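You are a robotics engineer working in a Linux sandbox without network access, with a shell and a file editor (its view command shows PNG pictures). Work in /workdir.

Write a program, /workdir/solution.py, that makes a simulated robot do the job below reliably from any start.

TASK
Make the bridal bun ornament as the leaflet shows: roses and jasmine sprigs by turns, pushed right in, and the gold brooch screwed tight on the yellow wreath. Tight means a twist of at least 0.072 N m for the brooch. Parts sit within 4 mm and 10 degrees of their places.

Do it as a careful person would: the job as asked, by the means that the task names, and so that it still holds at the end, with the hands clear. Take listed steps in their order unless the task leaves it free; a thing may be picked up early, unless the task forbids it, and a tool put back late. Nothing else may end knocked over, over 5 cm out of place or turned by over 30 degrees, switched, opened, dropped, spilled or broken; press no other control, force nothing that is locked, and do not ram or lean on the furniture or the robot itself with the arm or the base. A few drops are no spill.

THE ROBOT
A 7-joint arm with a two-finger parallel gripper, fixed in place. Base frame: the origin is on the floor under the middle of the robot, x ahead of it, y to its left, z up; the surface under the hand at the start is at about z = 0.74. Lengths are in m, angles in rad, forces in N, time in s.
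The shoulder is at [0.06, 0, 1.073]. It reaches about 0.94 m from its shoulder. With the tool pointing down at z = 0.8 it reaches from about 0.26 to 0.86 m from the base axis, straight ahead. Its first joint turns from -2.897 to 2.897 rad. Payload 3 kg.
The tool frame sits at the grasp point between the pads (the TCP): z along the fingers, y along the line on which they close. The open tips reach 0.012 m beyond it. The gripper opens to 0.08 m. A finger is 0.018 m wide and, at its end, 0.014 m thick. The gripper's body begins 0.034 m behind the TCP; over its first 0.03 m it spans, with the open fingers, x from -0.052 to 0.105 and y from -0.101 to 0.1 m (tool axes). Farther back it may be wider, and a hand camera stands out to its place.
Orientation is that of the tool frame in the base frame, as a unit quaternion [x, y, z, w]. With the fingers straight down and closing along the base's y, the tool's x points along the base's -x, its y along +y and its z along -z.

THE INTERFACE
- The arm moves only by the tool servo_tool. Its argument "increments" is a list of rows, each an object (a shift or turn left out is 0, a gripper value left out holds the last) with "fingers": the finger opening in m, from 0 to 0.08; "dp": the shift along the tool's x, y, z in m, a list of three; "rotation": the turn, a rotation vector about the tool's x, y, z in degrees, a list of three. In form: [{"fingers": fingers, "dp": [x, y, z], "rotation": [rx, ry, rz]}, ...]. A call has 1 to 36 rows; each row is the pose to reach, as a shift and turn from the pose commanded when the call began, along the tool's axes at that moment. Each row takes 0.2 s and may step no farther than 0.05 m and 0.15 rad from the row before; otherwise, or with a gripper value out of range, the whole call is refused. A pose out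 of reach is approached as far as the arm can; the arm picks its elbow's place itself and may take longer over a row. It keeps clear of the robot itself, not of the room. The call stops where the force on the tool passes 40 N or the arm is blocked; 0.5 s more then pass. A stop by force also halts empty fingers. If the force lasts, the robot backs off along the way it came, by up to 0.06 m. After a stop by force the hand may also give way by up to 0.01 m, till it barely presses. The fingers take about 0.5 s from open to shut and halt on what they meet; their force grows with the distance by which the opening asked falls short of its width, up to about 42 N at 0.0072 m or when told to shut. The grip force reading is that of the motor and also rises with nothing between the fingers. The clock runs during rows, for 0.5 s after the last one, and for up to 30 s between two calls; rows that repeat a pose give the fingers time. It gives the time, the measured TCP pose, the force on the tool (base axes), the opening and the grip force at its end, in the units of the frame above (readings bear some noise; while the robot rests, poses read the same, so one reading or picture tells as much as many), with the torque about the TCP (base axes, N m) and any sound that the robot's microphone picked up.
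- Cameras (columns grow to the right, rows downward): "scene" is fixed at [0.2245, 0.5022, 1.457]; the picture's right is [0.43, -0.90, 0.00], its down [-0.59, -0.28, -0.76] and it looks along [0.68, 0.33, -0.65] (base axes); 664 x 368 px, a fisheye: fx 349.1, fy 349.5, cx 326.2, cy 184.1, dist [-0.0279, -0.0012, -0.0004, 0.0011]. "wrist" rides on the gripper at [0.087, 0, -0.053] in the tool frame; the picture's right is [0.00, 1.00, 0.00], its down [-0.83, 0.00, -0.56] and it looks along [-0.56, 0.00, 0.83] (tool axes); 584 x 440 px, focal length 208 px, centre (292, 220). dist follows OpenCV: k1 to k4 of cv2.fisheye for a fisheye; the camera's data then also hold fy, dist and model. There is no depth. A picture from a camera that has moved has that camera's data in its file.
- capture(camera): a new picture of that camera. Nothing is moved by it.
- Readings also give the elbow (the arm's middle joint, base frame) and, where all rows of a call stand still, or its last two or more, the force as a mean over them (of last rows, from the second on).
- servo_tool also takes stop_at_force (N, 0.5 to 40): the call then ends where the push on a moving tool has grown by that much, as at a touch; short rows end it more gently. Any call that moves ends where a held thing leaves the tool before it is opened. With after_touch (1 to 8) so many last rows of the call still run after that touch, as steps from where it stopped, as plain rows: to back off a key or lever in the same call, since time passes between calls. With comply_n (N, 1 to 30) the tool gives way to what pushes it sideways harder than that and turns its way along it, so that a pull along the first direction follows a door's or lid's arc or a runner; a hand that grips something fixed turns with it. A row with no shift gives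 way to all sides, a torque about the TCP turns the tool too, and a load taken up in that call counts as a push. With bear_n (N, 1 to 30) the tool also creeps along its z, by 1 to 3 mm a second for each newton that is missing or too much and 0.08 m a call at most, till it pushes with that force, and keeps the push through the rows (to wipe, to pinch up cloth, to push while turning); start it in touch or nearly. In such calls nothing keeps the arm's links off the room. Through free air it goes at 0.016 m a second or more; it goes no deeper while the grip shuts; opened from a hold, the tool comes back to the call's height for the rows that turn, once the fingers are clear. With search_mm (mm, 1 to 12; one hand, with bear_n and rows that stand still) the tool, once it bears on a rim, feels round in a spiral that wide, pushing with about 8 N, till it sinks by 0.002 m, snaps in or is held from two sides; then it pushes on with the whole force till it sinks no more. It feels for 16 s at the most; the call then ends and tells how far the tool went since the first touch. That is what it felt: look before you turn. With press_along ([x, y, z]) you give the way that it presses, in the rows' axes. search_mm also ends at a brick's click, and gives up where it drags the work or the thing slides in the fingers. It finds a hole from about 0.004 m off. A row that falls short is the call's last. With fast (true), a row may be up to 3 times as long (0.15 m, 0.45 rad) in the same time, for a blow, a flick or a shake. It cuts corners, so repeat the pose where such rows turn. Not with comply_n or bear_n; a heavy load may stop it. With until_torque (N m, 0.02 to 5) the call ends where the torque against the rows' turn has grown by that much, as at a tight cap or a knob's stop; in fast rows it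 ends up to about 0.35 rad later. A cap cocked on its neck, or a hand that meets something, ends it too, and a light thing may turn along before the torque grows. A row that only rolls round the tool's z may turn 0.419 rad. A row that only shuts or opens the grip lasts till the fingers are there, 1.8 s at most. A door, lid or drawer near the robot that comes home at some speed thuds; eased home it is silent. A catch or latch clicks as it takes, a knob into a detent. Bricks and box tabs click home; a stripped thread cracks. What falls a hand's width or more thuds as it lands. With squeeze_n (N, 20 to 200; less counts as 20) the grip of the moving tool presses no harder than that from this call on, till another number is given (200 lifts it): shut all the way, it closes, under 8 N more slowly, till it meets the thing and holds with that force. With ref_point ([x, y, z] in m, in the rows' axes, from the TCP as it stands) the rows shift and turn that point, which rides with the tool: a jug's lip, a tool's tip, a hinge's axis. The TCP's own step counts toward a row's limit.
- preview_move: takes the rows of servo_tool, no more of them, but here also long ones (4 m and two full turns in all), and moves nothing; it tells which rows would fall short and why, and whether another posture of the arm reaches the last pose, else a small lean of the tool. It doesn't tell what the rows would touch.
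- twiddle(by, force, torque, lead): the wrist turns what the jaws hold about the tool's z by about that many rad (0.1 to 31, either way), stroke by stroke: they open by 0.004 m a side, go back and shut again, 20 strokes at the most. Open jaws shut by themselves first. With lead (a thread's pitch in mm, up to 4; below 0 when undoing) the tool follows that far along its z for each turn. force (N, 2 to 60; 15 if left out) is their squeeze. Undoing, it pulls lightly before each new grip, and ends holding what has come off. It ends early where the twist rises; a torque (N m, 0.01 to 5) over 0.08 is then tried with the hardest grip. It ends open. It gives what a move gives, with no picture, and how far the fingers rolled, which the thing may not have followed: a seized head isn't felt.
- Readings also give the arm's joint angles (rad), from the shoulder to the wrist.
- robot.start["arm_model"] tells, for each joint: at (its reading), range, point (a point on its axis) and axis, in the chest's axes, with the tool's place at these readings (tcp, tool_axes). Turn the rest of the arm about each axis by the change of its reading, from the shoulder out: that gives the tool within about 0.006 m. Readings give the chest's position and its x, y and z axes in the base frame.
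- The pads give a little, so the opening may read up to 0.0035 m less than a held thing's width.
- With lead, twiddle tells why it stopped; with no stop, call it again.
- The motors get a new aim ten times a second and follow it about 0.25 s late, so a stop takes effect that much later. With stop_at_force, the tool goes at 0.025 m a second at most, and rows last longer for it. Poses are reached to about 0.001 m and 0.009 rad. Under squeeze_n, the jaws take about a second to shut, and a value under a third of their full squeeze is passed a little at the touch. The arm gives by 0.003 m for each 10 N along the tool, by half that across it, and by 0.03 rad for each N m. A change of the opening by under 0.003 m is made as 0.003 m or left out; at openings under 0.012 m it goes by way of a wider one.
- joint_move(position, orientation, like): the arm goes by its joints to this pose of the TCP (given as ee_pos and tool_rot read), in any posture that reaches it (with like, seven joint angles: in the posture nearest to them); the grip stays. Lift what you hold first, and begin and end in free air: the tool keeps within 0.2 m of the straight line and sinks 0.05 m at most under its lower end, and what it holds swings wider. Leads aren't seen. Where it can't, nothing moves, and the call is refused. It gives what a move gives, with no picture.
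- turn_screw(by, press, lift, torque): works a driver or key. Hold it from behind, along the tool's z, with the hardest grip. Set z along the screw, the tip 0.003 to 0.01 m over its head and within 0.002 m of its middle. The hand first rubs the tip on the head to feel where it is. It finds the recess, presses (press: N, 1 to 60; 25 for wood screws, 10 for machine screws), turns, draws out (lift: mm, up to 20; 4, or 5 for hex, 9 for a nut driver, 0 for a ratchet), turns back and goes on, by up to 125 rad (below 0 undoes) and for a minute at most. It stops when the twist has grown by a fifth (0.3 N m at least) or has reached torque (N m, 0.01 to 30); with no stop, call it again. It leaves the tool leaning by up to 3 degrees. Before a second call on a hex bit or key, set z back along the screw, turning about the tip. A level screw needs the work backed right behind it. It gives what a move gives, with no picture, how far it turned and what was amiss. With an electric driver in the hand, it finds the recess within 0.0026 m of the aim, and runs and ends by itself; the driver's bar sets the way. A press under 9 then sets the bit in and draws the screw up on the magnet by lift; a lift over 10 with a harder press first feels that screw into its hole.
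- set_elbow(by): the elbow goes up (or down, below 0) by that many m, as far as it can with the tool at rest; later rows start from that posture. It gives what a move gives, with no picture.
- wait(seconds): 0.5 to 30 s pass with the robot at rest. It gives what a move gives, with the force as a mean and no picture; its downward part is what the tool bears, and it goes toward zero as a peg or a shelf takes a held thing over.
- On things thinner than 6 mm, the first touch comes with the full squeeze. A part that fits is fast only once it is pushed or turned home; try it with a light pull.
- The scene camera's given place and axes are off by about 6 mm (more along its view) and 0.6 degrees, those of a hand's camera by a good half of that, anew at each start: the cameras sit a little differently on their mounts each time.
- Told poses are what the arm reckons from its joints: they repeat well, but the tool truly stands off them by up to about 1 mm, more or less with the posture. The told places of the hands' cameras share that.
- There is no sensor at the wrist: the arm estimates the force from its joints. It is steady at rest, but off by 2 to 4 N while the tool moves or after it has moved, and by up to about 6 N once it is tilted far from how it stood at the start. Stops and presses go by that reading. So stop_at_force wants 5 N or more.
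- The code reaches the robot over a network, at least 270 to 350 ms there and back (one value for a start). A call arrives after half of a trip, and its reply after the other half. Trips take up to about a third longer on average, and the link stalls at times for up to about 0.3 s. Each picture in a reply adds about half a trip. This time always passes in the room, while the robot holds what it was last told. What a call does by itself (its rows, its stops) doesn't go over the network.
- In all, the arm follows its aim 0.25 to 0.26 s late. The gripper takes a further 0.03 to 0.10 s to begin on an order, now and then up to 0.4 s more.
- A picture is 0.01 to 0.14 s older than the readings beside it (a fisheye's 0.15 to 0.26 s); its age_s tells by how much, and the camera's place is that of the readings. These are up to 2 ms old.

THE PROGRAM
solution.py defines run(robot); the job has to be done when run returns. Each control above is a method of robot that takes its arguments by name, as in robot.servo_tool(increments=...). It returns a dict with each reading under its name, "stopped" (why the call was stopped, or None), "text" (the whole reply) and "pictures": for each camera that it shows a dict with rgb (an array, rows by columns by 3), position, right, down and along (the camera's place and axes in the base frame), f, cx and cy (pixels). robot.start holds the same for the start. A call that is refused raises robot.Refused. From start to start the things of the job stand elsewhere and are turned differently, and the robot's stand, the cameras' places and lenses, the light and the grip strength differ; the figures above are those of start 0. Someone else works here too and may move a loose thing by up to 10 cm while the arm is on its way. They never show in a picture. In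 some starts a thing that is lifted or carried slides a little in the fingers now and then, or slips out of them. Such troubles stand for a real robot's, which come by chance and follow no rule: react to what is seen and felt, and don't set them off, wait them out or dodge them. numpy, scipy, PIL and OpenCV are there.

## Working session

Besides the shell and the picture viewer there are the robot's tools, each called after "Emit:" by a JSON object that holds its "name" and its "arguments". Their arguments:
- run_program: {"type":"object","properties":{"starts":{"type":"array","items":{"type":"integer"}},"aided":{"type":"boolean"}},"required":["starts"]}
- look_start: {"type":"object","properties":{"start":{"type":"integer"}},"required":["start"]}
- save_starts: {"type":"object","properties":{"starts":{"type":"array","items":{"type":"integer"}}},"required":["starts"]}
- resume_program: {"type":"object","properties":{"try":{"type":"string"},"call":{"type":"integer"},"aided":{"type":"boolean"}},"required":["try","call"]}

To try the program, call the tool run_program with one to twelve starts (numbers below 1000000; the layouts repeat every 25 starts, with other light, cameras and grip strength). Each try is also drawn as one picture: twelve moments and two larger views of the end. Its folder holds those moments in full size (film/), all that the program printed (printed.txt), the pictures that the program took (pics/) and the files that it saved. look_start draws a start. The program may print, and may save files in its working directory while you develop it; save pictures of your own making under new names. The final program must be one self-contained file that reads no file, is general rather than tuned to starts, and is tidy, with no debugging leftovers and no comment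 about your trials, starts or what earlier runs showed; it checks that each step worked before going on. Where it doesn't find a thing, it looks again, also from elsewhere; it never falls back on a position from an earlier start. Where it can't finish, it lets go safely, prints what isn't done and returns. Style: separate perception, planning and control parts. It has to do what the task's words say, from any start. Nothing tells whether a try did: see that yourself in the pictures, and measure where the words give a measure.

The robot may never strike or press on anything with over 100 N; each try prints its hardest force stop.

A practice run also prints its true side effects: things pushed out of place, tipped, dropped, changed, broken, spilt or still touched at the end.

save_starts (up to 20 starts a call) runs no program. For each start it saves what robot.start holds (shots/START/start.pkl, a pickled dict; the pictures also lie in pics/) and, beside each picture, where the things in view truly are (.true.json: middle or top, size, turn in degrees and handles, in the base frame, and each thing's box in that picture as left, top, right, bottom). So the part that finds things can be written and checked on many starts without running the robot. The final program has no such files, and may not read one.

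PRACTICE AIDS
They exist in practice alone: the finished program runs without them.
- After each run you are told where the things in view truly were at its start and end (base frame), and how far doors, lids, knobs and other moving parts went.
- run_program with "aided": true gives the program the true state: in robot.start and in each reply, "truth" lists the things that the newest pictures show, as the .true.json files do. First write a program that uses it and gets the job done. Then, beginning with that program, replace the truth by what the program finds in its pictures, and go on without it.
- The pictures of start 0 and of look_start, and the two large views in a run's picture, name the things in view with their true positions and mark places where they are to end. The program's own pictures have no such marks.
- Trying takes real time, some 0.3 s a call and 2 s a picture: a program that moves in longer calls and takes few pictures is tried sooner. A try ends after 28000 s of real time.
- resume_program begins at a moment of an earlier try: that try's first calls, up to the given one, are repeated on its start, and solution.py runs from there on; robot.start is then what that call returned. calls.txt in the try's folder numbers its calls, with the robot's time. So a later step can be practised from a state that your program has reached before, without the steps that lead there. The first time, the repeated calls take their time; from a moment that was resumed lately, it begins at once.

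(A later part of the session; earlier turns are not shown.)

```bash
cd /workdir && f=runs/034_start28/dbg.txt; show(){ awk "/^$1s v/{p=1} /^$2s v/{if(p)exit} p" $f | grep -v '^  view\|^ bun' | sed 's/stopped in row//;s/the held thing left the tool.*/LEFT/;s/the force on the tool changed.*/FORCE/' | cut -c1-100; echo; }; show 232 248; show 258 276; show 322 372;  show 466 480; show 806 830; show 1094 1107
```

```text
232s v32 TAKE rose [59,114,13] tilt 54 a60d6 c1.5 lean 7 TRUE err [0.5,0.3,-0.2] dtilt -0 (54)
 glimpse 32 hover ok 1.00 1.00 d[-0.4,-0.2,0.6] a60d51>a60d51 TRUE err [0.4,-0.4,0.2] dtilt -0 (54)
  237.1 take w36.8/0.0 F[0,0,-1] err [0.4,-0.2,0.2] 0.3    
  238.6 take w20.5/0.0 F[-1,0,-1]   1: LEFT
  240.6 take w20.2/0.1 F[0,0,0] err [0.1,-0.4,-0.6] 0.2    
  242.0 check_hold w20.2/0.0 F[0,0,0]     
  243.4 check_hold w20.2/0.2 F[0,0,0]     
  244.8 check_hold w20.2/0.1 F[0,0,0]     
245s v34 SETBACK the rose is not in the fingers
  248.4 inspect w80.0/0.0 F[0,1,0] err [-0.8,0.1,0.5] 0.3    
  252.5 inspect w80.0/0.0 F[0,0,0] err [0.2,0.5,-1.1] 0.4    
  255.2 take w37.4/0.1 F[0,0,0]     
  257.8 take w37.4/0.0 F[0,-1,0] err [-0.4,0.4,0.5] 0.3    
258s v36 TAKE rose [59,115,13] tilt 54 a60d6 c3.3 lean 7 TRUE err [0.4,0.2,-0.2] dtilt 0 (54)
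 glimpse 36 hover ok 0.95 0.98 d[-0.9,-0.0,1.1] a60d52>a59d53 TRUE err [0.3,-0.3,0.2] dtilt 0 (54)
  263.0 take w37.4/0.1 F[0,1,0] err [0.5,0.3,0.6] 0.3    
  264.2 take w20.8/1.6 F[0,1,0]     
  265.6 take w20.5/1.8 F[0,1,0] err [-2.0,-2.4,-26.3] 0.3  3: LEFT
  267.4 take w20.8/1.3 F[0,0,0] err [-0.3,-0.3,0.1] 0.3    
  270.6 sight_bun w20.8/1.5 F[0,2,-1] err [0.5,0.2,-0.8] 0.3    
  273.1 sight_bun w20.8/1.8 F[0,0,0] err [0.5,-0.3,0.1] 0.3    
  276.5 fit w20.8/1.7 F[1,-3,0] err [-0.5,0.2,0.5] 0.5    
276s v39 FIT 4 tilt 25 c0.7 lean 40 back 42
 glimpse 39 held ok 0.85 0.86 d[0.0,0.2,-0.4] a60d7>a61d6 TRUE err [0.0,0.3,0.6] dtilt 1 (24)
  278.8 bring_home w20.5/1.3 F[2,-3,1] err [0.4,-0.2,-0.4] 0.2    
  281.2 bring_home w20.5/1.5 F[0,-2,1] err [0.8,0.2,0.3] 0.2    
 slide 40 -0.2 TRUE err [-0.3,0.0,-0.3] dtilt 1 (24)
  284.7 bring_home w20.8/1.0 F[1,-2,0] err [-0.3,-0.0,-0.5] 0.2    
  285.9 let_go w31.7/0.0 F[1,-2,1]     
  287.9 let_go w31.7/0.0 F[0,-3,0] err [-0.6,-0.6,0.4] 0.3    
  289.3 finish w0.0/25.2 F[0,-2,0]     
  290.8 raise_elbow w0.0/25.3 F[1,-2,0]     
  294.9 finish w0.0/25.2 F[0,2,0] err [0.2,-0.1,0.2] 0.1    
295s v41 FINISH [-42,41,73] tilt 25 c2.0 lean 17 back 31
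  299.1 push_to w0.0/24.7 F[-1,2,2] err [-0.1,-0.2,0.7] 0.1    
  300.7 finish w0.0/25.0 F[-1,2,0] err [0.2,0.6,-0.9] 0.1    
  302.8 sight_bun w80.0/0.1 F[0,1,0] err [0.2,-0.2,0.4] 0.5    
  305.1 sight_bun w80.0/0.0 F[0,1,-1] err [-0.4,0.0,-1.1] 0.3    
305s v43 SEATS 8:-0.4 2:-0.4 4:-0.4 
  310.3 inspect w80.0/0.0 F[0,1,0] err [-0.5,-0.1,0.4] 0.1    
  313.2 inspect w80.0/0.0 F[0,1,0] err [-0.0,0.8,0.3] 0.2    
  319.7 take w36.8/0.0 F[0,1,0]     
  321.5 take w36.8/0.1 F[0,0,1] err [-0.1,-0.2,0.2] 0.1    
322s v45 TAKE rose [88,-134,0] tilt 90 a73k6d6 c4.3 lean 17 TRUE err [0.4,-0.3,-0.3] dtilt 0 (90)
 glimpse 45 hover ok 0.92 1.00 d[-0.0,0.2,0.1] a73k6d49>a74k6d49 TRUE err [-0.3,-0.5,0.2] dtilt 0 (9
  326.7 take w36.8/0.0 F[0,0,1] err [-0.2,-0.4,0.1] 0.1    
  327.9 take w20.2/0.2 F[0,0,1]   1: LEFT
  329.9 take w20.8/1.1 F[0,0,1] err [0.1,0.1,-0.2] 0.1    
  334.7 lay_down w20.8/1.7 F[-1,1,1] err [0.6,0.2,0.4] 0.1    
335s v46 LAY_DOWN [275,-75,15] tilt 75 c0.2 lean 1 back 45
  338.8 lay_down w20.8/0.9 F[0,1,1] err [-0.3,0.4,-0.1] 0.2    
  340.1 let_go w38.7/0.0 F[0,1,0]     
  342.1 let_go w38.7/0.1 F[0,2,1] err [0.0,-0.8,0.1] 0.3    
  345.1 inspect w80.0/0.0 F[0,2,0] err [-0.5,1.1,-0.2] 0.3    
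  347.4 inspect w80.0/0.1 F[1,0,0] err [0.2,-0.4,-0.3] 0.3    
  350.4 take w37.4/0.0 F[1,0,1]     
  352.6 take w37.4/0.0 F[-1,3,2] err [0.0,0.5,0.6] 0.1    
353s v48 TAKE rose [276,-75,13] tilt 72 a45d6 c0.6 lean 27 TRUE err [0.4,0.8,-0.5] dtilt 0 (72)
 glimpse 48 hover ok 0.95 0.98 d[-0.8,0.1,0.8] a45d47>a44d48 TRUE err [-1.0,-0.4,0.0] dtilt 0 (72)
  357.8 take w37.4/0.1 F[-1,1,1] err [0.3,0.2,0.1] 0.1    
  359.0 take w20.8/1.5 F[-1,1,1]     
  361.0 take w20.8/0.7 F[-2,2,1] err [-0.3,-0.0,-0.5] 0.1    
  362.4 check_hold w20.8/1.1 F[-2,1,2]     
  366.9 sight_bun w20.8/1.3 F[0,0,1] err [0.7,-0.3,-0.5] 0.5    
  369.2 sight_bun w20.8/1.2 F[0,1,0] err [-0.5,-0.0,-0.6] 0.4    
  372.3 fit w20.8/1.4 F[-1,-1,0] err [0.9,0.7,0.7] 0.4    
372s v51 FIT 6 tilt 25 c0.2 lean 23 back 42
 glimpse 51 held ok 0.90 1.00 d[0.1,0.3,0.4] a45d7>a46d7 TRUE err [-0.6,-0.4,-0.2] dtilt 1 (24)
  374.6 bring_home w20.8/1.2 F[-1,0,1] err [-0.7,-0.1,-0.5] 0.2    
  376.8 bring_home w20.8/1.7 F[0,0,1] err [-0.4,-0.4,0.1] 0.2    
 slide 52 0.2 TRUE err [-0.3,0.4,0.5] dtilt 2 (23)
  380.1 bring_home w20.8/1.8 F[0,-1,1] err [0.8,-0.3,-0.1] 0.3    
  381.1 let_go w31.7/0.1 F[0,-1,1]     
  383.1 let_go w31.7/0.1 F[-1,0,1] err [-0.4,0.7,0.1] 0.3    
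  384.6 finish w0.0/25.1 F[-2,0,1]     
  388.1 finish w0.0/25.6 F[-1,2,-1] err [-0.9,0.5,0.3] 0.4    
388s v53 FINISH [-42,-21,73] tilt 25 c0.3 lean 25 back 30
  392.1 push_to w0.0/25.2 F[0,2,1] err [-0.2,0.3,0.8] 0.3    
  393.8 finish w0.0/25.1 F[0,2,-1] err [1.0,-0.9,-1.3] 0.4    
  396.1 sight_bun w79.4/0.0 F[0,1,0] err [-0.3,-0.1,0.5] 0.4    
  398.5 sight_bun w79.4/0.0 F[0,1,0] err [0.2,0.6,0.4] 0.3    
398s v55 SEATS 8:-0.6 2:-0.1 4:-0.3 6:-0.6 
  406.3 inspect w79.4/0.0 F[1,2,0] err [0.1,0.5,-0.2] 0.1    
  408.6 inspect w79.4/0.0 F[0,1,-2] err [0.3,-0.6,0.3] 0.2    
  415.3 take w37.4/0.1 F[0,1,-2]     
  417.4 take w37.4/0.0 F[0,1,-2] err [0.4,-0.2,0.0] 0.4    
417s v57 TAKE rose [-162,137,0] tilt 92 a67k43d11 c12.1 lean 33 TRUE err [-0.6,0.6,0.1] dtilt 2 (90)
 glimpse 57 hover ok 1.00 1.00 d[-0.5,-0.0,0.1] a67k42d48>a67k42d48 TRUE err [-0.1,-0.8,-0.1] dtilt 
  422.4 take w37.4/0.1 F[2,1,-2] err [0.0,0.0,-0.1] 0.4    
  423.6 take w18.9/5.1 F[2,1,-1]   1: LEFT
  426.1 take w20.2/0.1 F[1,1,-2] err [0.4,0.2,0.1] 0.2    
  427.5 check_hold w20.2/0.1 F[1,1,-2]     
  428.8 check_hold w20.2/0.1 F[1,1,-2]     
  430.1 check_hold w20.2/0.0 F[1,1,-2]     
430s v59 SETBACK the rose is not in the fingers
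  442.4 inspect w80.0/0.1 F[0,0,-1] err [0.2,-16.1,-17.5] 38.0    
  445.3 inspect w80.0/0.0 F[1,0,-2] err [0.5,-0.5,0.1] 0.4    
  447.7 inspect w80.0/0.1 F[1,0,-2] err [-1.1,0.2,-0.3] 0.2    
448s v61 SETBACK the rose is not where it was
  458.3 inspect w80.0/0.0 F[0,2,-1] err [0.3,0.4,-0.3] 0.2    
  460.9 inspect w80.0/0.1 F[0,1,-1] err [-0.1,0.1,-1.0] 0.3    
  463.3 take w36.8/0.1 F[1,1,-1]     
  465.7 take w36.8/0.0 F[0,2,-2] err [0.2,-0.1,-0.1] 0.4    
466s v63 TAKE rose [-131,126,2] tilt 71 a45d6 c4.6 lean 26 TRUE err [-0.4,-0.4,0.2] dtilt -0 (71)
 glimpse 63 hover ok 0.98 0.98 d[-0.2,0.0,0.3] a45d47>a44d47 TRUE err [-0.4,0.0,-0.4] dtilt -0 (71)
  470.7 take w36.8/0.1 F[1,1,-1] err [-0.1,-0.3,0.1] 0.3    
  472.2 take w20.5/0.0 F[1,1,-1]   1: LEFT
  474.2 take w20.5/0.1 F[0,0,-1] err [-0.4,-0.1,0.0] 0.2    
  475.6 check_hold w20.5/0.1 F[0,0,-1]     
  477.1 check_hold w20.5/0.0 F[0,0,-1]     
  478.4 check_hold w20.5/0.1 F[0,0,-1]     
478s v65 SETBACK the rose is not in the fingers
  484.4 inspect w80.0/0.0 F[1,1,-1] err [0.1,-0.3,0.4] 0.4    
  487.0 inspect w80.0/0.1 F[0,1,0] err [0.5,0.9,-0.7] 0.3    
  494.4 take w36.8/0.0 F[0,1,0]     
  496.6 take w36.8/0.0 F[1,1,-1] err [-0.0,0.2,0.0] 0.3    
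497s v67 TAKE rose [-130,127,2] tilt 71 a47k4d6 c6.2 lean 25 TRUE err [-0.5,-0.4,0.1] dtilt 0 (71)
 glimpse 67 hover ok 0.97 0.95 d[-0.2,0.2,0.6] a47k4d47>a45k4d48 TRUE err [-0.5,-0.1,-0.4] dtilt 0 (
  501.7 take w36.8/0.2 F[0,2,0] err [0.4,-0.8,-0.4] 0.3    
  503.2 take w19.8/1.3 F[0,2,0]   1: LEFT
  505.2 take w19.8/1.3 F[1,2,-1] err [0.4,-0.1,0.1] 0.4    
  513.2 sight_bun w19.8/0.9 F[1,2,1] err [-6.5,-11.9,-0.9] 21.0    
  515.5 sight_bun w19.8/1.6 F[0,1,0] err [0.1,0.3,-0.5] 0.5    
  517.9 sight_bun w19.8/1.1 F[0,1,0] err [-0.8,-0.5,1.0] 0.2    
  520.9 fit w19.8/1.6 F[0,1,0] err [0.5,-0.1,-1.3] 0.4    
521s v70 FIT 0 tilt 25 c1.4 lean 25 back 42
 glimpse 70 held ok 0.92 0.99 d[0.3,-0.4,0.7] a47k4d6>a48d7 TRUE err [-1.5,1.4,0.2] dtilt 1 (24)
  523.9 bring_home w19.8/1.1 F[0,2,0] err [-0.1,0.3,0.6] 0.6    
  526.3 bring_home w19.8/1.2 F[0,3,-1] err [0.2,0.1,-0.0] 0.1    
 slide 71 -0.2 TRUE err [-0.2,0.4,0.4] dtilt 1 (24)
  529.8 bring_home w19.8/1.9 F[0,3,-1] err [0.4,0.4,0.3] 0.2    
  530.8 let_go w32.0/0.1 F[0,3,-1]     
  532.8 let_go w32.0/0.1 F[0,2,-1] err [-0.3,0.3,0.2] 0.1    
  534.3 finish w0.0/24.8 F[0,2,-1]     
  535.8 raise_elbow w0.0/24.6 F[0,2,-1]     
  539.5 finish w0.0/25.1 F[0,-1,0] err [-0.4,0.4,0.2] 0.5    
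540s v72 FINISH [53,10,73] tilt 25 c0.3 lean 25 back 30
  543.6 push_to w0.0/25.0 F[1,-2,2] err [-0.6,-0.7,0.3] 0.2    
  545.2 finish w0.0/25.0 F[1,-1,-2] err [0.4,1.1,-0.9] 0.1    
  547.6 sight_bun w79.7/0.0 F[0,1,0] err [0.8,-1.2,0.4] 0.2    
  550.0 sight_bun w79.7/0.0 F[0,2,0] err [-0.6,1.1,-0.1] 0.5    
550s v74 SEATS 8:-0.3 2:-0.2 4:-0.9 6:-0.9 0:-0.7 
  559.5 inspect w79.7/0.1 F[0,2,0] err [0.4,-0.3,-0.4] 0.2    
  561.8 inspect w79.7/0.1 F[0,2,1] err [-0.3,-0.2,0.0] 0.2    
  567.5 take w37.1/0.0 F[-1,2,1]     
  569.2 take w37.1/0.0 F[0,1,0] err [-0.1,0.5,0.7] 0.2    
569s v76 TAKE jasmine [135,0,44] tilt 0 a-0d4 c0.3 lean 0 TRUE err [0.5,-0.2,0.2] dtilt 0 (0)
 glimpse 76 hover ok 1.00 0.50 d[0.4,0.1,-0.2] a0d50>a-2d50 TRUE err [0.2,-0.5,-0.2] dtilt 0 (0)
  574.4 take w37.1/0.0 F[0,1,0] err [-0.4,-0.1,-0.7] 0.3    
  575.7 take w20.8/2.3 F[0,2,0]     
  577.8 take w20.8/3.0 F[0,1,0] err [0.2,-0.1,0.2] 0.1    
  580.6 sight_bun w20.8/3.0 F[1,2,0] err [-0.1,0.1,-0.7] 0.2    
  583.2 sight_bun w20.8/3.0 F[1,2,1] err [-0.4,-0.4,0.4] 0.2    
  587.4 fit w20.8/2.3 F[-2,3,2] err [0.5,0.4,0.4] 0.2    
587s v79 FIT 5 tilt 25 c0.3 lean 25 back 42
 glimpse 79 held ok 1.00 0.99 d[0.5,0.7,0.3] a-0d4>a0d4 TRUE err [-0.0,-0.1,-1.1] dtilt 0 (25)
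  589.7 bring_home w20.8/3.1 F[-1,2,0] err [-0.1,-0.3,-0.4] 0.4    
  592.2 bring_home w20.8/2.3 F[-2,4,1] err [0.7,-0.1,0.3] 0.1    
 slide 80 4.2 TRUE err [-0.2,0.1,3.3] dtilt -0 (25)
  594.6 let_go w31.7/0.1 F[-2,3,0]     
  596.2 let_go w31.7/0.1 F[-1,3,0] err [-0.0,0.3,0.1] 0.1    
  597.6 finish w0.0/25.1 F[-1,3,0]     
  599.1 finish w0.0/25.1 F[-1,2,1] err [-0.1,0.1,-0.5] 0.2    
599s v81 FINISH [-52,10,73] tilt 25 c0.2 lean 25 back 35
  603.5 push_to w0.0/25.4 F[-2,4,4] err [0.3,-0.1,2.6] 0.1    
  604.7 push_to w0.0/25.4 F[-3,4,4] err [-0.4,-0.6,0.1] 0.1    
  606.5 finish w0.0/24.6 F[0,2,0] err [-0.4,0.4,-2.4] 0.1    
  608.8 sight_bun w80.0/0.1 F[0,2,0] err [0.5,0.0,0.3] 0.1    
  611.2 sight_bun w80.0/0.0 F[0,1,0] err [0.7,-0.1,0.6] 0.3    
611s v83 SEATS 8:-0.2 2:-0.4 4:-0.7 6:-0.6 0:-0.9 5:-0.3 
  621.5 inspect w80.0/0.1 F[0,1,0] err [0.3,-0.4,0.3] 0.2    
  623.6 raise_elbow w80.0/0.0 F[-1,0,1]     
  625.5 inspect w80.0/0.0 F[0,0,2] err [0.0,-0.1,-1.1] 0.1    
  629.2 take w37.1/0.1 F[0,0,2]     
  632.5 take w37.1/0.2 F[0,2,-2] err [-0.4,0.3,-0.2] 0.1    
632s v85 TAKE jasmine [-251,-72,13] tilt 90 a35d6 c2.4 lean 55 TRUE err [-0.4,0.4,-0.1] dtilt -0 (90
 glimpse 85 hover ok 0.99 0.95 d[-0.2,-0.1,0.2] a35d32>a36d32 TRUE err [-0.2,-0.6,-0.1] dtilt -0 (90
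  637.9 take w37.1/0.1 F[0,2,-2] err [0.2,0.1,0.3] 0.1    
  639.1 take w21.1/2.3 F[0,2,-1]     
  641.1 take w21.1/2.5 F[1,1,-2] err [0.1,-0.3,-0.3] 0.2    
  644.2 sight_bun w21.1/2.0 F[0,1,0] err [-0.5,-0.1,0.2] 0.2    
  646.5 sight_bun w21.1/1.6 F[0,1,0] err [-0.7,0.3,-0.3] 0.4    
  650.8 fit w21.1/2.2 F[0,-2,0] err [0.5,0.2,0.1] 0.1    
651s v88 FIT 9 tilt 25 c0.6 lean 38 back 42
 glimpse 88 held ok 0.00 1.00 d[-0.1,0.1,0.3] a35d7>a38d7 TRUE err [0.2,-0.4,0.1] dtilt -0 (25)
  653.3 bring_home w21.1/2.2 F[-1,-3,1] err [-0.2,-0.1,-0.4] 0.1    
  655.8 bring_home w21.4/3.0 F[0,-4,2] err [-0.1,-0.7,0.9] 0.1    
 slide 89 3.8 TRUE err [2.6,-0.2,2.2] dtilt 0 (25)
  658.4 let_go w32.0/0.1 F[0,-3,2]     
  660.1 let_go w32.0/0.1 F[0,-1,1] err [-0.6,0.2,1.4] 0.1    
  661.6 finish w0.0/24.4 F[0,-1,1]     
  664.7 finish w0.0/24.4 F[1,0,-2] err [0.2,-0.2,-0.1] 0.2    
665s v90 FINISH [43,-21,73] tilt 25 c0.6 lean 25 back 35
  669.2 push_to w0.0/24.5 F[0,-1,3] err [0.0,0.3,2.0] 0.2    
  670.2 push_to w0.0/25.0 F[0,-2,4] err [-0.0,0.1,-0.4] 0.4    
  672.0 finish w0.0/24.5 F[1,0,-1] err [0.3,-0.6,-1.9] 0.2    
  674.4 sight_bun w80.0/0.0 F[0,0,0] err [-0.5,0.3,0.6] 0.4    
  676.8 sight_bun w80.0/0.0 F[0,2,0] err [0.8,0.1,-0.3] 0.3    
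677s v92 SEATS 8:-0.4 2:-0.4 4:-0.2 6:-1.0 0:-0.8 5:0.0 9:-0.3 
  685.7 inspect w80.0/0.1 F[0,0,0] err [0.2,0.0,0.1] 0.2    
  688.0 inspect w80.0/0.0 F[0,2,0] err [-0.1,0.2,-0.3] 0.4    
  692.8 take w36.8/0.1 F[0,2,0]     
  694.9 take w36.8/0.1 F[-2,1,2] err [-0.4,0.1,0.7] 0.2    
695s v94 TAKE jasmine [136,-97,14] tilt 57 a35d4 c1.4 lean 22 TRUE err [0.3,0.7,0.3] dtilt -2 (59)
 glimpse 94 hover ok 0.98 0.94 d[-0.0,0.0,0.1] a35d46>a35d46 TRUE err [-0.6,0.1,-0.6] dtilt -2 (59)
  700.2 take w36.8/0.1 F[-2,1,1] err [0.1,0.2,-0.6] 0.2    
  701.7 take w19.8/3.8 F[-2,1,2]   1: LEFT
  703.8 take w19.8/2.9 F[-1,1,1] err [-0.2,0.0,-0.2] 0.2    
  706.9 sight_bun w19.8/3.3 F[-1,1,1] err [0.5,0.0,-0.1] 0.2    
  709.3 sight_bun w19.8/3.5 F[0,1,0] err [-0.5,0.4,0.6] 0.2    
  713.0 fit w19.8/3.4 F[1,-1,-1] err [0.4,0.3,-0.6] 0.3    
713s v97 FIT 1 tilt 25 c0.9 lean 42 back 42
 glimpse 97 held ok 0.00 0.96 d[0.4,0.6,-0.6] a35d4>a37d3 TRUE err [-0.3,-0.2,-0.1] dtilt 0 (25)
  715.3 bring_home w19.8/3.7 F[1,-2,-1] err [-0.6,-0.5,0.1] 0.5    
  717.8 bring_home w19.8/3.9 F[2,-2,2] err [0.6,0.3,1.1] 0.5    
 slide 98 1.0 TRUE err [0.4,0.9,0.6] dtilt -1 (26)
  721.2 bring_home w19.8/4.1 F[3,-2,1] err [0.2,-0.1,0.1] 0.5    
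  722.5 let_go w31.7/0.1 F[2,-1,-1]     
  724.5 let_go w31.7/0.1 F[1,-2,0] err [-0.4,0.1,0.6] 0.4    
  726.1 finish w0.0/25.0 F[1,-2,0]     
  729.3 finish w0.0/24.9 F[-1,0,1] err [0.4,-0.1,0.0] 0.2    
729s v99 FINISH [43,41,73] tilt 25 c0.2 lean 25 back 33
  733.5 push_to w0.0/24.6 F[2,-3,5] err [-0.3,0.2,2.8] 0.1    
  734.8 push_to w0.0/25.2 F[2,-3,6] err [0.5,0.2,0.5] 0.1    
  736.6 finish w0.0/24.6 F[0,-1,1] err [-0.2,-0.1,-2.8] 0.2    
  739.0 sight_bun w80.0/0.1 F[0,0,0] err [0.2,-0.1,0.1] 0.3    
  741.4 sight_bun w80.0/0.1 F[-1,0,0] err [-0.0,-0.4,0.7] 0.4    
741s v101 SEATS 8:-0.2 2:-0.4 4:-0.2 6:-0.6 0:-0.6 5:0.1 9:0.0 1:0.2 
  748.3 inspect w80.0/0.0 F[-1,1,1] err [-0.2,0.7,0.2] 0.2    
  750.7 inspect w80.0/0.1 F[0,2,1] err [0.3,0.2,0.1] 0.4    
  754.2 take w37.4/0.0 F[0,2,1]     
  755.9 take w37.4/0.1 F[0,1,0] err [-0.1,0.1,-0.2] 0.3    
756s v103 TAKE jasmine [215,-100,12] tilt 90 a90d4 c3.3 lean 0 TRUE err [-0.2,0.1,-0.3] dtilt 0 (90)
 glimpse 103 hover ok 0.99 0.85 d[0.6,0.1,-1.1] a90d49>a93d48 TRUE err [-0.0,0.2,0.3] dtilt 0 (90)
  761.0 take w37.4/0.0 F[0,1,1] err [0.0,-0.3,0.1] 0.4    
  762.2 take w21.1/2.3 F[1,1,1]     
  764.2 take w21.1/2.5 F[0,1,1] err [-0.1,0.1,-0.8] 0.2    
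  766.2 lay_down w21.1/2.5 F[-1,1,-1] err [0.1,-0.6,-0.2] 0.3    
766s v104 LAY_DOWN [275,-75,15] tilt 90 c0.3 lean 0 back 45
  770.0 lay_down w21.1/2.6 F[0,1,0] err [-0.5,0.4,0.8] 0.4    
  771.2 let_go w39.0/0.0 F[0,1,0]     
  773.3 let_go w39.0/0.1 F[-1,1,0] err [0.4,-0.1,-0.6] 0.3    
  776.3 inspect w80.0/0.1 F[0,2,0] err [0.0,-0.6,-0.4] 0.2    
  778.7 inspect w80.0/0.1 F[0,1,0] err [-0.0,0.3,0.2] 0.3    
  782.3 take w37.4/0.1 F[0,1,0]     
  785.4 take w37.4/0.0 F[-2,2,3] err [-0.2,-0.0,0.2] 0.1    
< truncated lines 247-698 >
...w36.8/0.0 F[0,0,1]     
  935.8 raise_elbow w36.8/0.1 F[0,0,1]     
  938.6 take w36.8/0.0 F[1,-2,-1] err [-0.2,-0.7,0.3] 0.2    
939s v122 TAKE jasmine [250,-75,11] tilt 90 a45d9 c3.3 lean 45 TRUE err [0.5,-0.0,0.6] dtilt 0 (90)
 glimpse 122 hover ok 1.00 0.92 d[-0.1,-0.4,0.0] a45d41>a45d41 TRUE err [0.1,0.3,-0.7] dtilt 0 (90)
  943.8 take w36.8/0.1 F[1,-3,0] err [0.5,0.3,0.1] 0.2    
  945.0 take w18.9/5.6 F[1,-3,0]   1: LEFT
  947.1 take w18.6/5.4 F[1,-2,0] err [0.4,0.6,-0.1] 0.1    
  951.0 sight_bun w18.6/5.2 F[0,2,0] err [0.6,0.3,0.2] 0.3    
  953.6 sight_bun w18.6/5.4 F[0,1,1] err [-0.4,-0.3,0.5] 0.2    
  957.3 fit w18.6/5.3 F[-1,2,0] err [-0.1,-0.2,0.0] 0.2    
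957s v125 FIT 3 tilt 25 c1.6 lean 34 back 37
 glimpse 125 held ok 0.00 0.96 d[0.3,0.2,-0.2] a45d9>a45d9 TRUE err [-0.6,0.2,-0.4] dtilt -0 (25)
  959.5 bring_home w18.6/5.6 F[0,3,0] err [-0.2,0.1,-0.7] 0.2    
  961.9 bring_home w18.6/5.3 F[0,5,2] err [1.0,0.0,2.2] 0.4    
 slide 126 0.2 TRUE err [0.2,0.4,-0.3] dtilt 1 (24)
  965.1 bring_home w18.6/5.2 F[0,4,4] err [0.1,0.2,-0.1] 0.3    
  966.3 let_go w32.0/0.1 F[-1,4,0]     
  968.1 let_go w32.0/0.0 F[0,2,0] err [0.2,-0.7,-0.2] 0.3    
  969.6 finish w0.0/24.8 F[0,2,0]     
  972.9 finish w0.0/25.2 F[-1,2,0] err [-0.5,0.7,0.9] 0.4    
973s v127 FINISH [-16,60,73] tilt 25 c2.8 lean 5 back 33
  977.3 push_to w0.0/24.9 F[1,2,4] err [0.6,-0.3,1.5] 0.4    
  978.5 push_to w0.0/25.1 F[1,2,3] err [0.3,0.3,0.1] 0.3    
  980.4 finish w0.0/24.5 F[-1,0,0] err [-0.8,-0.1,-2.3] 0.5    
  982.3 sight_bun w79.4/0.0 F[0,1,1] err [-0.1,-0.2,0.3] 0.2    
  984.8 sight_bun w79.4/0.0 F[0,1,0] err [0.6,-0.2,-0.4] 0.2    
985s v129 SEATS 8:-0.4 2:-0.4 4:-0.5 6:-0.6 0:-1.0 5:-0.1 9:-0.2 1:0.2 3:0.3 
  994.4 inspect w79.4/0.0 F[0,2,0] err [0.2,-0.1,-0.2] 0.2    
  996.7 inspect w79.4/0.0 F[0,1,-1] err [-0.2,0.0,-0.0] 0.2    
  999.5 take w31.7/0.1 F[0,1,-1]     
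  1001.2 take w31.7/0.0 F[0,1,-1] err [-0.4,0.1,-0.1] 0.4    
1001s v131 TAKE jasmine [-190,80,12] tilt 90 a70d6 c4.5 lean 20 TRUE err [-0.1,-0.6,-0.3] dtilt 0 (9
 glimpse 131 hover ok 0.98 0.87 d[0.3,-0.1,-0.2] a70d49>a74d48 TRUE err [-0.6,0.3,0.1] dtilt 0 (90)
  1006.4 take w31.7/0.0 F[1,1,0] err [-0.3,-0.6,-0.0] 0.4    
  1007.7 take w19.2/4.9 F[1,2,-1]   1: LEFT
  1010.0 take w19.2/4.4 F[0,1,0] err [-0.3,0.0,0.1] 0.4    
  1013.1 lay_down w19.2/4.1 F[0,1,-1] err [0.4,0.5,1.0] 0.5    
1013s v132 LAY_DOWN [-250,-75,15] tilt 75 c0.7 lean 5 back 45
  1017.1 lay_down w19.2/4.2 F[1,1,0] err [-0.6,-0.3,-0.4] 0.3    
  1018.4 let_go w39.4/0.0 F[1,1,0]     
  1020.4 let_go w39.4/0.0 F[0,1,-1] err [-0.3,-0.2,0.3] 0.3    
  1023.4 inspect w80.0/0.1 F[1,2,0] err [0.4,0.5,-0.3] 0.6    
  1025.7 inspect w80.0/0.1 F[0,1,0] err [0.5,-0.5,-0.8] 0.5    
  1029.1 take w37.1/0.1 F[0,1,0]     
  1032.2 take w37.1/0.0 F[2,3,-1] err [-0.8,0.8,0.1] 0.3    
1032s v134 TAKE jasmine [-249,-74,14] tilt 72 a20d6 c1.6 lean 52 TRUE err [-0.0,0.1,0.2] dtilt 0 (72
 glimpse 134 hover ok 1.00 0.99 d[-0.0,-0.0,-0.2] a20d34>a19d34 TRUE err [0.2,-0.1,-0.1] dtilt 0 (72
  1037.4 take w37.1/0.1 F[1,2,-1] err [-0.3,0.3,0.3] 0.2    
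  1038.6 take w21.1/2.3 F[1,2,-1]     
  1040.6 take w20.8/2.5 F[2,2,-2] err [0.8,-0.3,-0.7] 0.2    
  1045.5 sight_bun w20.8/2.1 F[0,1,0] err [0.2,-0.4,0.2] 0.2    
  1048.2 sight_bun w20.8/2.5 F[0,1,0] err [-0.1,0.5,-0.1] 0.0    
  1051.6 fit w20.8/2.8 F[2,0,-2] err [-0.0,-0.4,0.3] 0.4    
1052s v137 FIT 7 tilt 25 c0.6 lean 32 back 42
 glimpse 137 held ok 0.94 0.96 d[0.5,-0.1,-0.2] a20d7>a19d7 TRUE err [-0.7,-0.6,-0.2] dtilt -0 (25)
  1053.9 bring_home w20.8/2.0 F[2,0,-2] err [0.3,0.5,-0.4] 0.2    
  1056.3 bring_home w21.1/2.7 F[1,0,0] err [0.2,-0.1,0.8] 0.2    
 slide 138 1.8 TRUE err [0.8,-0.3,1.6] dtilt 0 (25)
  1060.0 bring_home w20.8/2.6 F[1,1,-1] err [-0.5,0.2,-0.3] 0.1    
  1061.2 let_go w32.0/0.1 F[1,0,-2]     
  1063.4 let_go w32.0/0.1 F[1,1,-1] err [-0.1,0.0,0.2] 0.1    
  1064.7 finish w0.0/25.0 F[1,1,-1]     
  1068.1 finish w0.0/24.9 F[1,2,-2] err [-0.1,0.3,-0.3] 0.3    
1068s v139 FINISH [-16,-40,73] tilt 25 c0.7 lean 25 back 33
  1072.3 push_to w0.0/25.0 F[0,2,0] err [0.1,-0.1,1.1] 0.3    
  1073.5 push_to w0.0/25.3 F[0,2,1] err [0.1,-0.4,-0.2] 0.3    
  1075.4 finish w0.0/25.0 F[0,2,0] err [0.1,-0.0,-0.8] 0.5    
  1077.5 sight_bun w79.4/0.0 F[0,1,0] err [-0.4,0.6,0.8] 0.3    
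  1079.9 sight_bun w79.4/0.0 F[0,0,0] err [0.0,0.5,-0.7] 0.3    
1080s v141 SEATS 8:-0.5 2:-0.5 4:-0.5 6:-1.0 0:-1.7 5:-0.1 9:-0.1 1:0.0 3:0.1 7:-0.3 
  1087.3 inspect w79.4/0.0 F[1,2,0] err [0.5,0.7,0.4] 0.4    
  1089.7 inspect w79.4/0.2 F[-1,1,0] err [0.8,-0.5,0.3] 0.4    
  1092.1 take w70.4/0.1 F[-1,1,0]     
  1093.9 take w70.4/0.1 F[0,0,0] err [-0.1,0.5,-0.2] 0.5    
1094s v143 TAKE wreath [-275,0,21] tilt 0 a-20d4 c0.8 lean 20 TRUE err [0.6,-0.2,-0.6] dtilt 0 (0)
 glimpse 143 hover ok  d[-0.1,-0.0,-0.0] a-20d46>a-20d46 TRUE err [-0.3,0.6,0.6] dtilt 0 (0)
  1098.8 take w70.4/0.0 F[1,1,-1] err [0.2,-1.1,-0.4] 0.5    
  1100.2 take w47.0/2.4 F[1,1,0]   1: LEFT
  1102.2 take w48.6/0.0 F[1,0,-1] err [0.1,0.1,0.3] 0.2    
  1103.5 check_hold w48.6/0.1 F[1,0,-1]     
  1104.8 check_hold w48.6/0.0 F[1,0,-1]     
  1106.3 check_hold w48.6/0.0 F[1,0,-1]     
1106s v145 SETBACK the wreath is not in the fingers
  1109.6 inspect w79.7/0.1 F[0,1,-1] err [0.2,-0.1,0.2] 0.4    
  1111.9 inspect w79.7/0.2 F[0,2,0] err [0.4,-0.2,0.2] 0.4    
  1114.3 take w69.8/0.1 F[1,1,0]     
  1116.2 take w69.8/0.0 F[0,1,-1] err [-0.3,0.1,-0.4] 0.4    
1116s v147 TAKE wreath [-275,1,21] tilt 0 a-20d4 c0.9 lean 20 TRUE err [-0.0,0.2,-0.2] dtilt 0 (0)
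 glimpse 147 hover ok  d[-0.3,-0.3,-0.1] a-20d46>a-20d46 TRUE err [0.1,-0.1,0.3] dtilt 0 (0)
  1121.2 take w69.8/0.1 F[1,0,-1] err [-0.5,-0.1,-0.2] 0.3    
  1122.4 take w49.3/1.7 F[1,1,-1]     
  1123.4 take w49.0/1.1 F[1,1,-2] err [13.4,-0.2,-37.0] 0.3  1: LEFT
  1125.2 take w49.0/1.0 F[1,1,-1] err [0.5,-0.0,-0.6] 0.3    
  1128.8 sight_bun w49.0/1.4 F[-1,1,0] err [-1.5,1.0,0.2] 0.5    
  1131.2 sight_bun w49.0/1.4 F[-1,1,0] err [1.0,-0.4,-0.9] 0.3    
  1133.7 fit w49.0/1.1 F[0,2,-1] err [-0.3,-0.3,-0.3] 0.4    
1134s v150 FIT wreath tilt 0 c0.8 lean 20 back 36
 glimpse 150 held ok  d[-0.9,-0.3,-0.3] a-20d4>a-20d4 TRUE err [0.5,-0.3,0.8] dtilt 0 (0)
  1136.4 bring_home w49.0/1.4 F[-1,2,0] err [0.1,0.3,0.4] 0.4    
  1138.4 bring_home w49.0/1.0 F[-1,2,0] err [-0.2,0.3,0.0] 0.5    
 glimpse 151 held ok  d[0.4,0.1,0.1] a-20d4>a-20d4 TRUE err [-0.5,-0.7,0.1] dtilt -2 (2)
  1140.1 let_go w58.9/0.1 F[0,2,0]     
  1141.9 let_go w58.9/0.1 F[-1,2,0] err [-0.2,-0.7,0.6] 0.3    
  1144.0 sight_bun w80.0/0.1 F[-1,2,1] err [-0.1,0.7,-0.3] 0.3    
  1146.5 sight_bun w80.0/0.1 F[0,1,0] err [0.0,-0.5,0.1] 0.3    
1146s v154 SETBACK the bun is not where it was
  1152.0 tour w80.0/0.0 F[0,1,0] err [0.4,0.5,-0.4] 0.5    
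  1155.1 tour w80.0/0.0 F[1,1,0] err [0.9,0.3,-1.2] 0.3    
  1158.2 tour w80.0/0.1 F[0,1,0] err [0.5,-0.9,-0.4] 0.3    
  1164.8 tour w80.0/0.1 F[1,2,-1] err [-0.8,-0.6,-0.1] 0.4    
  1168.1 tour w80.0/0.1 F[0,1,-1] err [0.6,0.5,1.2] 0.4    
  1171.0 tour w80.0/0.1 F[0,2,-1] err [-0.4,0.6,-1.3] 0.3    
  1185.8 sight_bun w80.0/0.2 F[0,1,-1] err [0.4,-0.7,-0.5] 0.3    
  1188.3 sight_bun w80.0/0.1 F[1,1,0] err [0.1,-0.1,0.0] 0.4    
1188s v162 SEATS 8:-0.6 2:-0.5 4:-0.1 6:-0.9 0:-1.0 5:0.2 9:-0.3 1:-0.2 3:0.1 7:-0.2 wreath:-0.8 
  1194.9 tour w80.0/0.0 F[-1,2,-1] err [1.0,1.2,-2.5] 0.3    
  1198.4 tour w80.0/0.1 F[-1,3,1] err [0.0,0.6,0.3] 0.5    
  1201.7 tour w80.0/0.1 F[1,1,0] err [0.8,0.1,-0.3] 0.4    
  1204.7 tour w80.0/0.2 F[-1,1,1] err [-0.4,0.2,-0.7] 0.2    
  1207.9 tour w80.0/0.0 F[1,0,0] err [0.1,-0.1,1.0] 0.3    
  1210.4 tour w80.0/0.1 F[0,-1,-1] err [0.0,0.6,0.1] 0.3    
  1215.2 tour w80.0/0.0 F[0,2,0] err [-0.6,-0.6,0.5] 0.3    
  1218.1 tour w80.0/0.0 F[0,2,0] err [0.9,0.3,0.6] 0.2    
1218s v170 SURVEY missing 0
  1247.9 inspect w80.0/0.1 F[0,1,1] err [-1.3,0.2,-0.1] 1.7    
  1249.0 inspect w80.0/0.0 F[0,1,1] err [-0.3,0.1,-0.1] 0.3    
  1251.1 raise_elbow w80.0/0.1 F[0,1,0]     
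  1252.9 inspect w80.0/0.0 F[-1,1,0] err [-0.6,-0.0,-0.4] 0.2    
  1255.3 take w45.1/0.0 F[-1,1,0]     
  1256.9 take w45.1/0.1 F[0,0,0] err [-0.0,-0.5,-0.1] 0.1    
1257s v172 TAKE brooch [270,0,26] tilt 0 a-0d2 c0.1 lean 0 TRUE err [0.3,0.1,-0.7] dtilt 0 (0)
 glimpse 172 hover ok  d[0.1,-0.1,0.0] a0d47>a0d47 TRUE err [-0.1,0.3,0.7] dtilt 0 (0)
  1261.8 take w45.1/0.0 F[-1,1,1] err [0.6,0.2,-0.0] 0.1    
  1263.2 take w31.0/19.0 F[-1,1,1]     
  1265.3 take w31.0/18.8 F[1,0,-1] err [-0.5,0.4,0.2] 0.1    
  1267.9 sight_bun w31.0/18.7 F[1,0,0] err [0.3,0.4,0.3] 0.3    
  1270.3 sight_bun w31.0/18.1 F[1,1,0] err [0.0,0.5,-0.8] 0.4    
  1272.6 fit w31.0/18.7 F[1,1,0] err [0.2,-0.2,0.2] 0.1    
1273s v175 FIT brooch tilt 0 c0.2 lean 0 back 31
 glimpse 175 held ok  d[-0.3,0.3,-0.0] a-0d2>a-0d2 TRUE err [-0.3,0.2,0.6] dtilt 0 (0)
  1275.0 bring_home w31.0/19.0 F[0,2,1] err [-0.5,-0.5,0.3] 0.1    
  1277.4 bring_home w31.0/18.9 F[0,1,1] err [-0.2,-0.0,0.5] 0.4  7: FORCE
 glimpse 176 held ok  d[-0.2,-0.2,0.0] a-0d2>a-0d2 TRUE err [-0.7,0.6,1.3] dtilt 0 (0)
  1338.2 screw_tight w48.0/0.1 F[0,0,0]    14.992 
  1399.5 screw_tight w48.0/0.1 F[0,0,0]    14.992 
  1439.3 screw_tight w48.0/0.1 F[1,0,0]  the twist at the wrist rose to the torque asked for  7.732 
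  1452.1 screw_tight w48.0/0.0 F[0,0,-1]  the twist at the wrist rose to the torque asked for  0.192
  1453.1 let_go w48.0/0.0 F[0,0,-1]     
  1454.9 let_go w48.0/0.1 F[0,1,0] err [0.2,-0.3,-0.0] 0.2    
  1456.7 sight_bun w80.0/0.0 F[-1,1,0] err [-0.0,0.7,0.6] 0.7    
  1459.2 sight_bun w80.0/0.1 F[1,2,-1] err [-0.8,-0.1,0.6] 0.2    
1459s v179 SEATS 8:-0.6 2:-0.4 4:-0.6 6:-0.7 0:-0.8 5:0.3 9:0.1 1:0.2 3:0.1 7:0.2 wreath:0.0 brooch:
  1465.3 overlook w80.0/0.0 F[0,2,-1] err [1.0,0.5,-0.3] 0.2    
1465s v180 END real 2029 cpu 193 taken 12 tight True


1094s v143 TAKE wreath [-275,0,21] tilt 0 a-20d4 c0.8 lean 20 TRUE err [0.6,-0.2,-0.6] dtilt 0 (0)
 glimpse 143 hover ok  d[-0.1,-0.0,-0.0] a-20d46>a-20d46 TRUE err [-0.3,0.6,0.6] dtilt 0 (0)
  1098.8 take w70.4/0.0 F[1,1,-1] err [0.2,-1.1,-0.4] 0.5    
  1100.2 take w47.0/2.4 F[1,1,0]   1: LEFT
  1102.2 take w48.6/0.0 F[1,0,-1] err [0.1,0.1,0.3] 0.2    
  1103.5 check_hold w48.6/0.1 F[1,0,-1]     
  1104.8 check_hold w48.6/0.0 F[1,0,-1]     
  1106.3 check_hold w48.6/0.0 F[1,0,-1]     
1106s v145 SETBACK the wreath is not in the fingers
  1109.6 inspect w79.7/0.1 F[0,1,-1] err [0.2,-0.1,0.2] 0.4    
  1111.9 inspect w79.7/0.2 F[0,2,0] err [0.4,-0.2,0.2] 0.4    
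  1114.3 take w69.8/0.1 F[1,1,0]     
  1116.2 take w69.8/0.0 F[0,1,-1] err [-0.3,0.1,-0.4] 0.4    
1116s v147 TAKE wreath [-275,1,21] tilt 0 a-20d4 c0.9 lean 20 TRUE err [-0.0,0.2,-0.2] dtilt 0 (0)
 glimpse 147 hover ok  d[-0.3,-0.3,-0.1] a-20d46>a-20d46 TRUE err [0.1,-0.1,0.3] dtilt 0 (0)
  1121.2 take w69.8/0.1 F[1,0,-1] err [-0.5,-0.1,-0.2] 0.3    
  1122.4 take w49.3/1.7 F[1,1,-1]     
  1123.4 take w49.0/1.1 F[1,1,-2] err [13.4,-0.2,-37.0] 0.3  1: LEFT
  1125.2 take w49.0/1.0 F[1,1,-1] err [0.5,-0.0,-0.6] 0.3    
  1128.8 sight_bun w49.0/1.4 F[-1,1,0] err [-1.5,1.0,0.2] 0.5    
  1131.2 sight_bun w49.0/1.4 F[-1,1,0] err [1.0,-0.4,-0.9] 0.3    
  1133.7 fit w49.0/1.1 F[0,2,-1] err [-0.3,-0.3,-0.3] 0.4    
1134s v150 FIT wreath tilt 0 c0.8 lean 20 back 36
 glimpse 150 held ok  d[-0.9,-0.3,-0.3] a-20d4>a-20d4 TRUE err [0.5,-0.3,0.8] dtilt 0 (0)
  1136.4 bring_home w49.0/1.4 F[-1,2,0] err [0.1,0.3,0.4] 0.4    
  1138.4 bring_home w49.0/1.0 F[-1,2,0] err [-0.2,0.3,0.0] 0.5    
 glimpse 151 held ok  d[0.4,0.1,0.1] a-20d4>a-20d4 TRUE err [-0.5,-0.7,0.1] dtilt -2 (2)
  1140.1 let_go w58.9/0.1 F[0,2,0]     
  1141.9 let_go w58.9/0.1 F[-1,2,0] err [-0.2,-0.7,0.6] 0.3    
  1144.0 sight_bun w80.0/0.1 F[-1,2,1] err [-0.1,0.7,-0.3] 0.3    
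  1146.5 sight_bun w80.0/0.1 F[0,1,0] err [0.0,-0.5,0.1] 0.3    
1146s v154 SETBACK the bun is not where it was
  1152.0 tour w80.0/0.0 F[0,1,0] err [0.4,0.5,-0.4] 0.5    
  1155.1 tour w80.0/0.0 F[1,1,0] err [0.9,0.3,-1.2] 0.3    
  1158.2 tour w80.0/0.1 F[0,1,0] err [0.5,-0.9,-0.4] 0.3    
  1164.8 tour w80.0/0.1 F[1,2,-1] err [-0.8,-0.6,-0.1] 0.4    
  1168.1 tour w80.0/0.1 F[0,1,-1] err [0.6,0.5,1.2] 0.4    
  1171.0 tour w80.0/0.1 F[0,2,-1] err [-0.4,0.6,-1.3] 0.3    
  1185.8 sight_bun w80.0/0.2 F[0,1,-1] err [0.4,-0.7,-0.5] 0.3    
  1188.3 sight_bun w80.0/0.1 F[1,1,0] err [0.1,-0.1,0.0] 0.4    
1188s v162 SEATS 8:-0.6 2:-0.5 4:-0.1 6:-0.9 0:-1.0 5:0.2 9:-0.3 1:-0.2 3:0.1 7:-0.2 wreath:-0.8 
  1194.9 tour w80.0/0.0 F[-1,2,-1] err [1.0,1.2,-2.5] 0.3    
  1198.4 tour w80.0/0.1 F[-1,3,1] err [0.0,0.6,0.3] 0.5    
  1201.7 tour w80.0/0.1 F[1,1,0] err [0.8,0.1,-0.3] 0.4    
  1204.7 tour w80.0/0.2 F[-1,1,1] err [-0.4,0.2,-0.7] 0.2    
  1207.9 tour w80.0/0.0 F[1,0,0] err [0.1,-0.1,1.0] 0.3    
  1210.4 tour w80.0/0.1 F[0,-1,-1] err [0.0,0.6,0.1] 0.3    
  1215.2 tour w80.0/0.0 F[0,2,0] err [-0.6,-0.6,0.5] 0.3    
  1218.1 tour w80.0/0.0 F[0,2,0] err [0.9,0.3,0.6] 0.2    
1218s v170 SURVEY missing 0
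  1247.9 inspect w80.0/0.1 F[0,1,1] err [-1.3,0.2,-0.1] 1.7    
  1249.0 inspect w80.0/0.0 F[0,1,1] err [-0.3,0.1,-0.1] 0.3    
  1251.1 raise_elbow w80.0/0.1 F[0,1,0]     
  1252.9 inspect w80.0/0.0 F[-1,1,0] err [-0.6,-0.0,-0.4] 0.2    
  1255.3 take w45.1/0.0 F[-1,1,0]     
  1256.9 take w45.1/0.1 F[0,0,0] err [-0.0,-0.5,-0.1] 0.1    
1257s v172 TAKE brooch [270,0,26] tilt 0 a-0d2 c0.1 lean 0 TRUE err [0.3,0.1,-0.7] dtilt 0 (0)
 glimpse 172 hover ok  d[0.1,-0.1,0.0] a0d47>a0d47 TRUE err [-0.1,0.3,0.7] dtilt 0 (0)
  1261.8 take w45.1/0.0 F[-1,1,1] err [0.6,0.2,-0.0] 0.1    
  1263.2 take w31.0/19.0 F[-1,1,1]     
  1265.3 take w31.0/18.8 F[1,0,-1] err [-0.5,0.4,0.2] 0.1    
  1267.9 sight_bun w31.0/18.7 F[1,0,0] err [0.3,0.4,0.3] 0.3    
  1270.3 sight_bun w31.0/18.1 F[1,1,0] err [0.0,0.5,-0.8] 0.4    
  1272.6 fit w31.0/18.7 F[1,1,0] err [0.2,-0.2,0.2] 0.1    
1273s v175 FIT brooch tilt 0 c0.2 lean 0 back 31
 glimpse 175 held ok  d[-0.3,0.3,-0.0] a-0d2>a-0d2 TRUE err [-0.3,0.2,0.6] dtilt 0 (0)
  1275.0 bring_home w31.0/19.0 F[0,2,1] err [-0.5,-0.5,0.3] 0.1    
  1277.4 bring_home w31.0/18.9 F[0,1,1] err [-0.2,-0.0,0.5] 0.4  7: FORCE
 glimpse 176 held ok  d[-0.2,-0.2,0.0] a-0d2>a-0d2 TRUE err [-0.7,0.6,1.3] dtilt 0 (0)
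  1338.2 screw_tight w48.0/0.1 F[0,0,0]    14.992 
  1399.5 screw_tight w48.0/0.1 F[0,0,0]    14.992 
  1439.3 screw_tight w48.0/0.1 F[1,0,0]  the twist at the wrist rose to the torque asked for  7.732 
  1452.1 screw_tight w48.0/0.0 F[0,0,-1]  the twist at the wrist rose to the torque asked for  0.192
  1453.1 let_go w48.0/0.0 F[0,0,-1]     
  1454.9 let_go w48.0/0.1 F[0,1,0] err [0.2,-0.3,-0.0] 0.2    
  1456.7 sight_bun w80.0/0.0 F[-1,1,0] err [-0.0,0.7,0.6] 0.7    
  1459.2 sight_bun w80.0/0.1 F[1,2,-1] err [-0.8,-0.1,0.6] 0.2    
1459s v179 SEATS 8:-0.6 2:-0.4 4:-0.6 6:-0.7 0:-0.8 5:0.3 9:0.1 1:0.2 3:0.1 7:0.2 wreath:0.0 brooch:
  1465.3 overlook w80.0/0.0 F[0,2,-1] err [1.0,0.5,-0.3] 0.2    
1465s v180 END real 2029 cpu 193 taken 12 tight True
```

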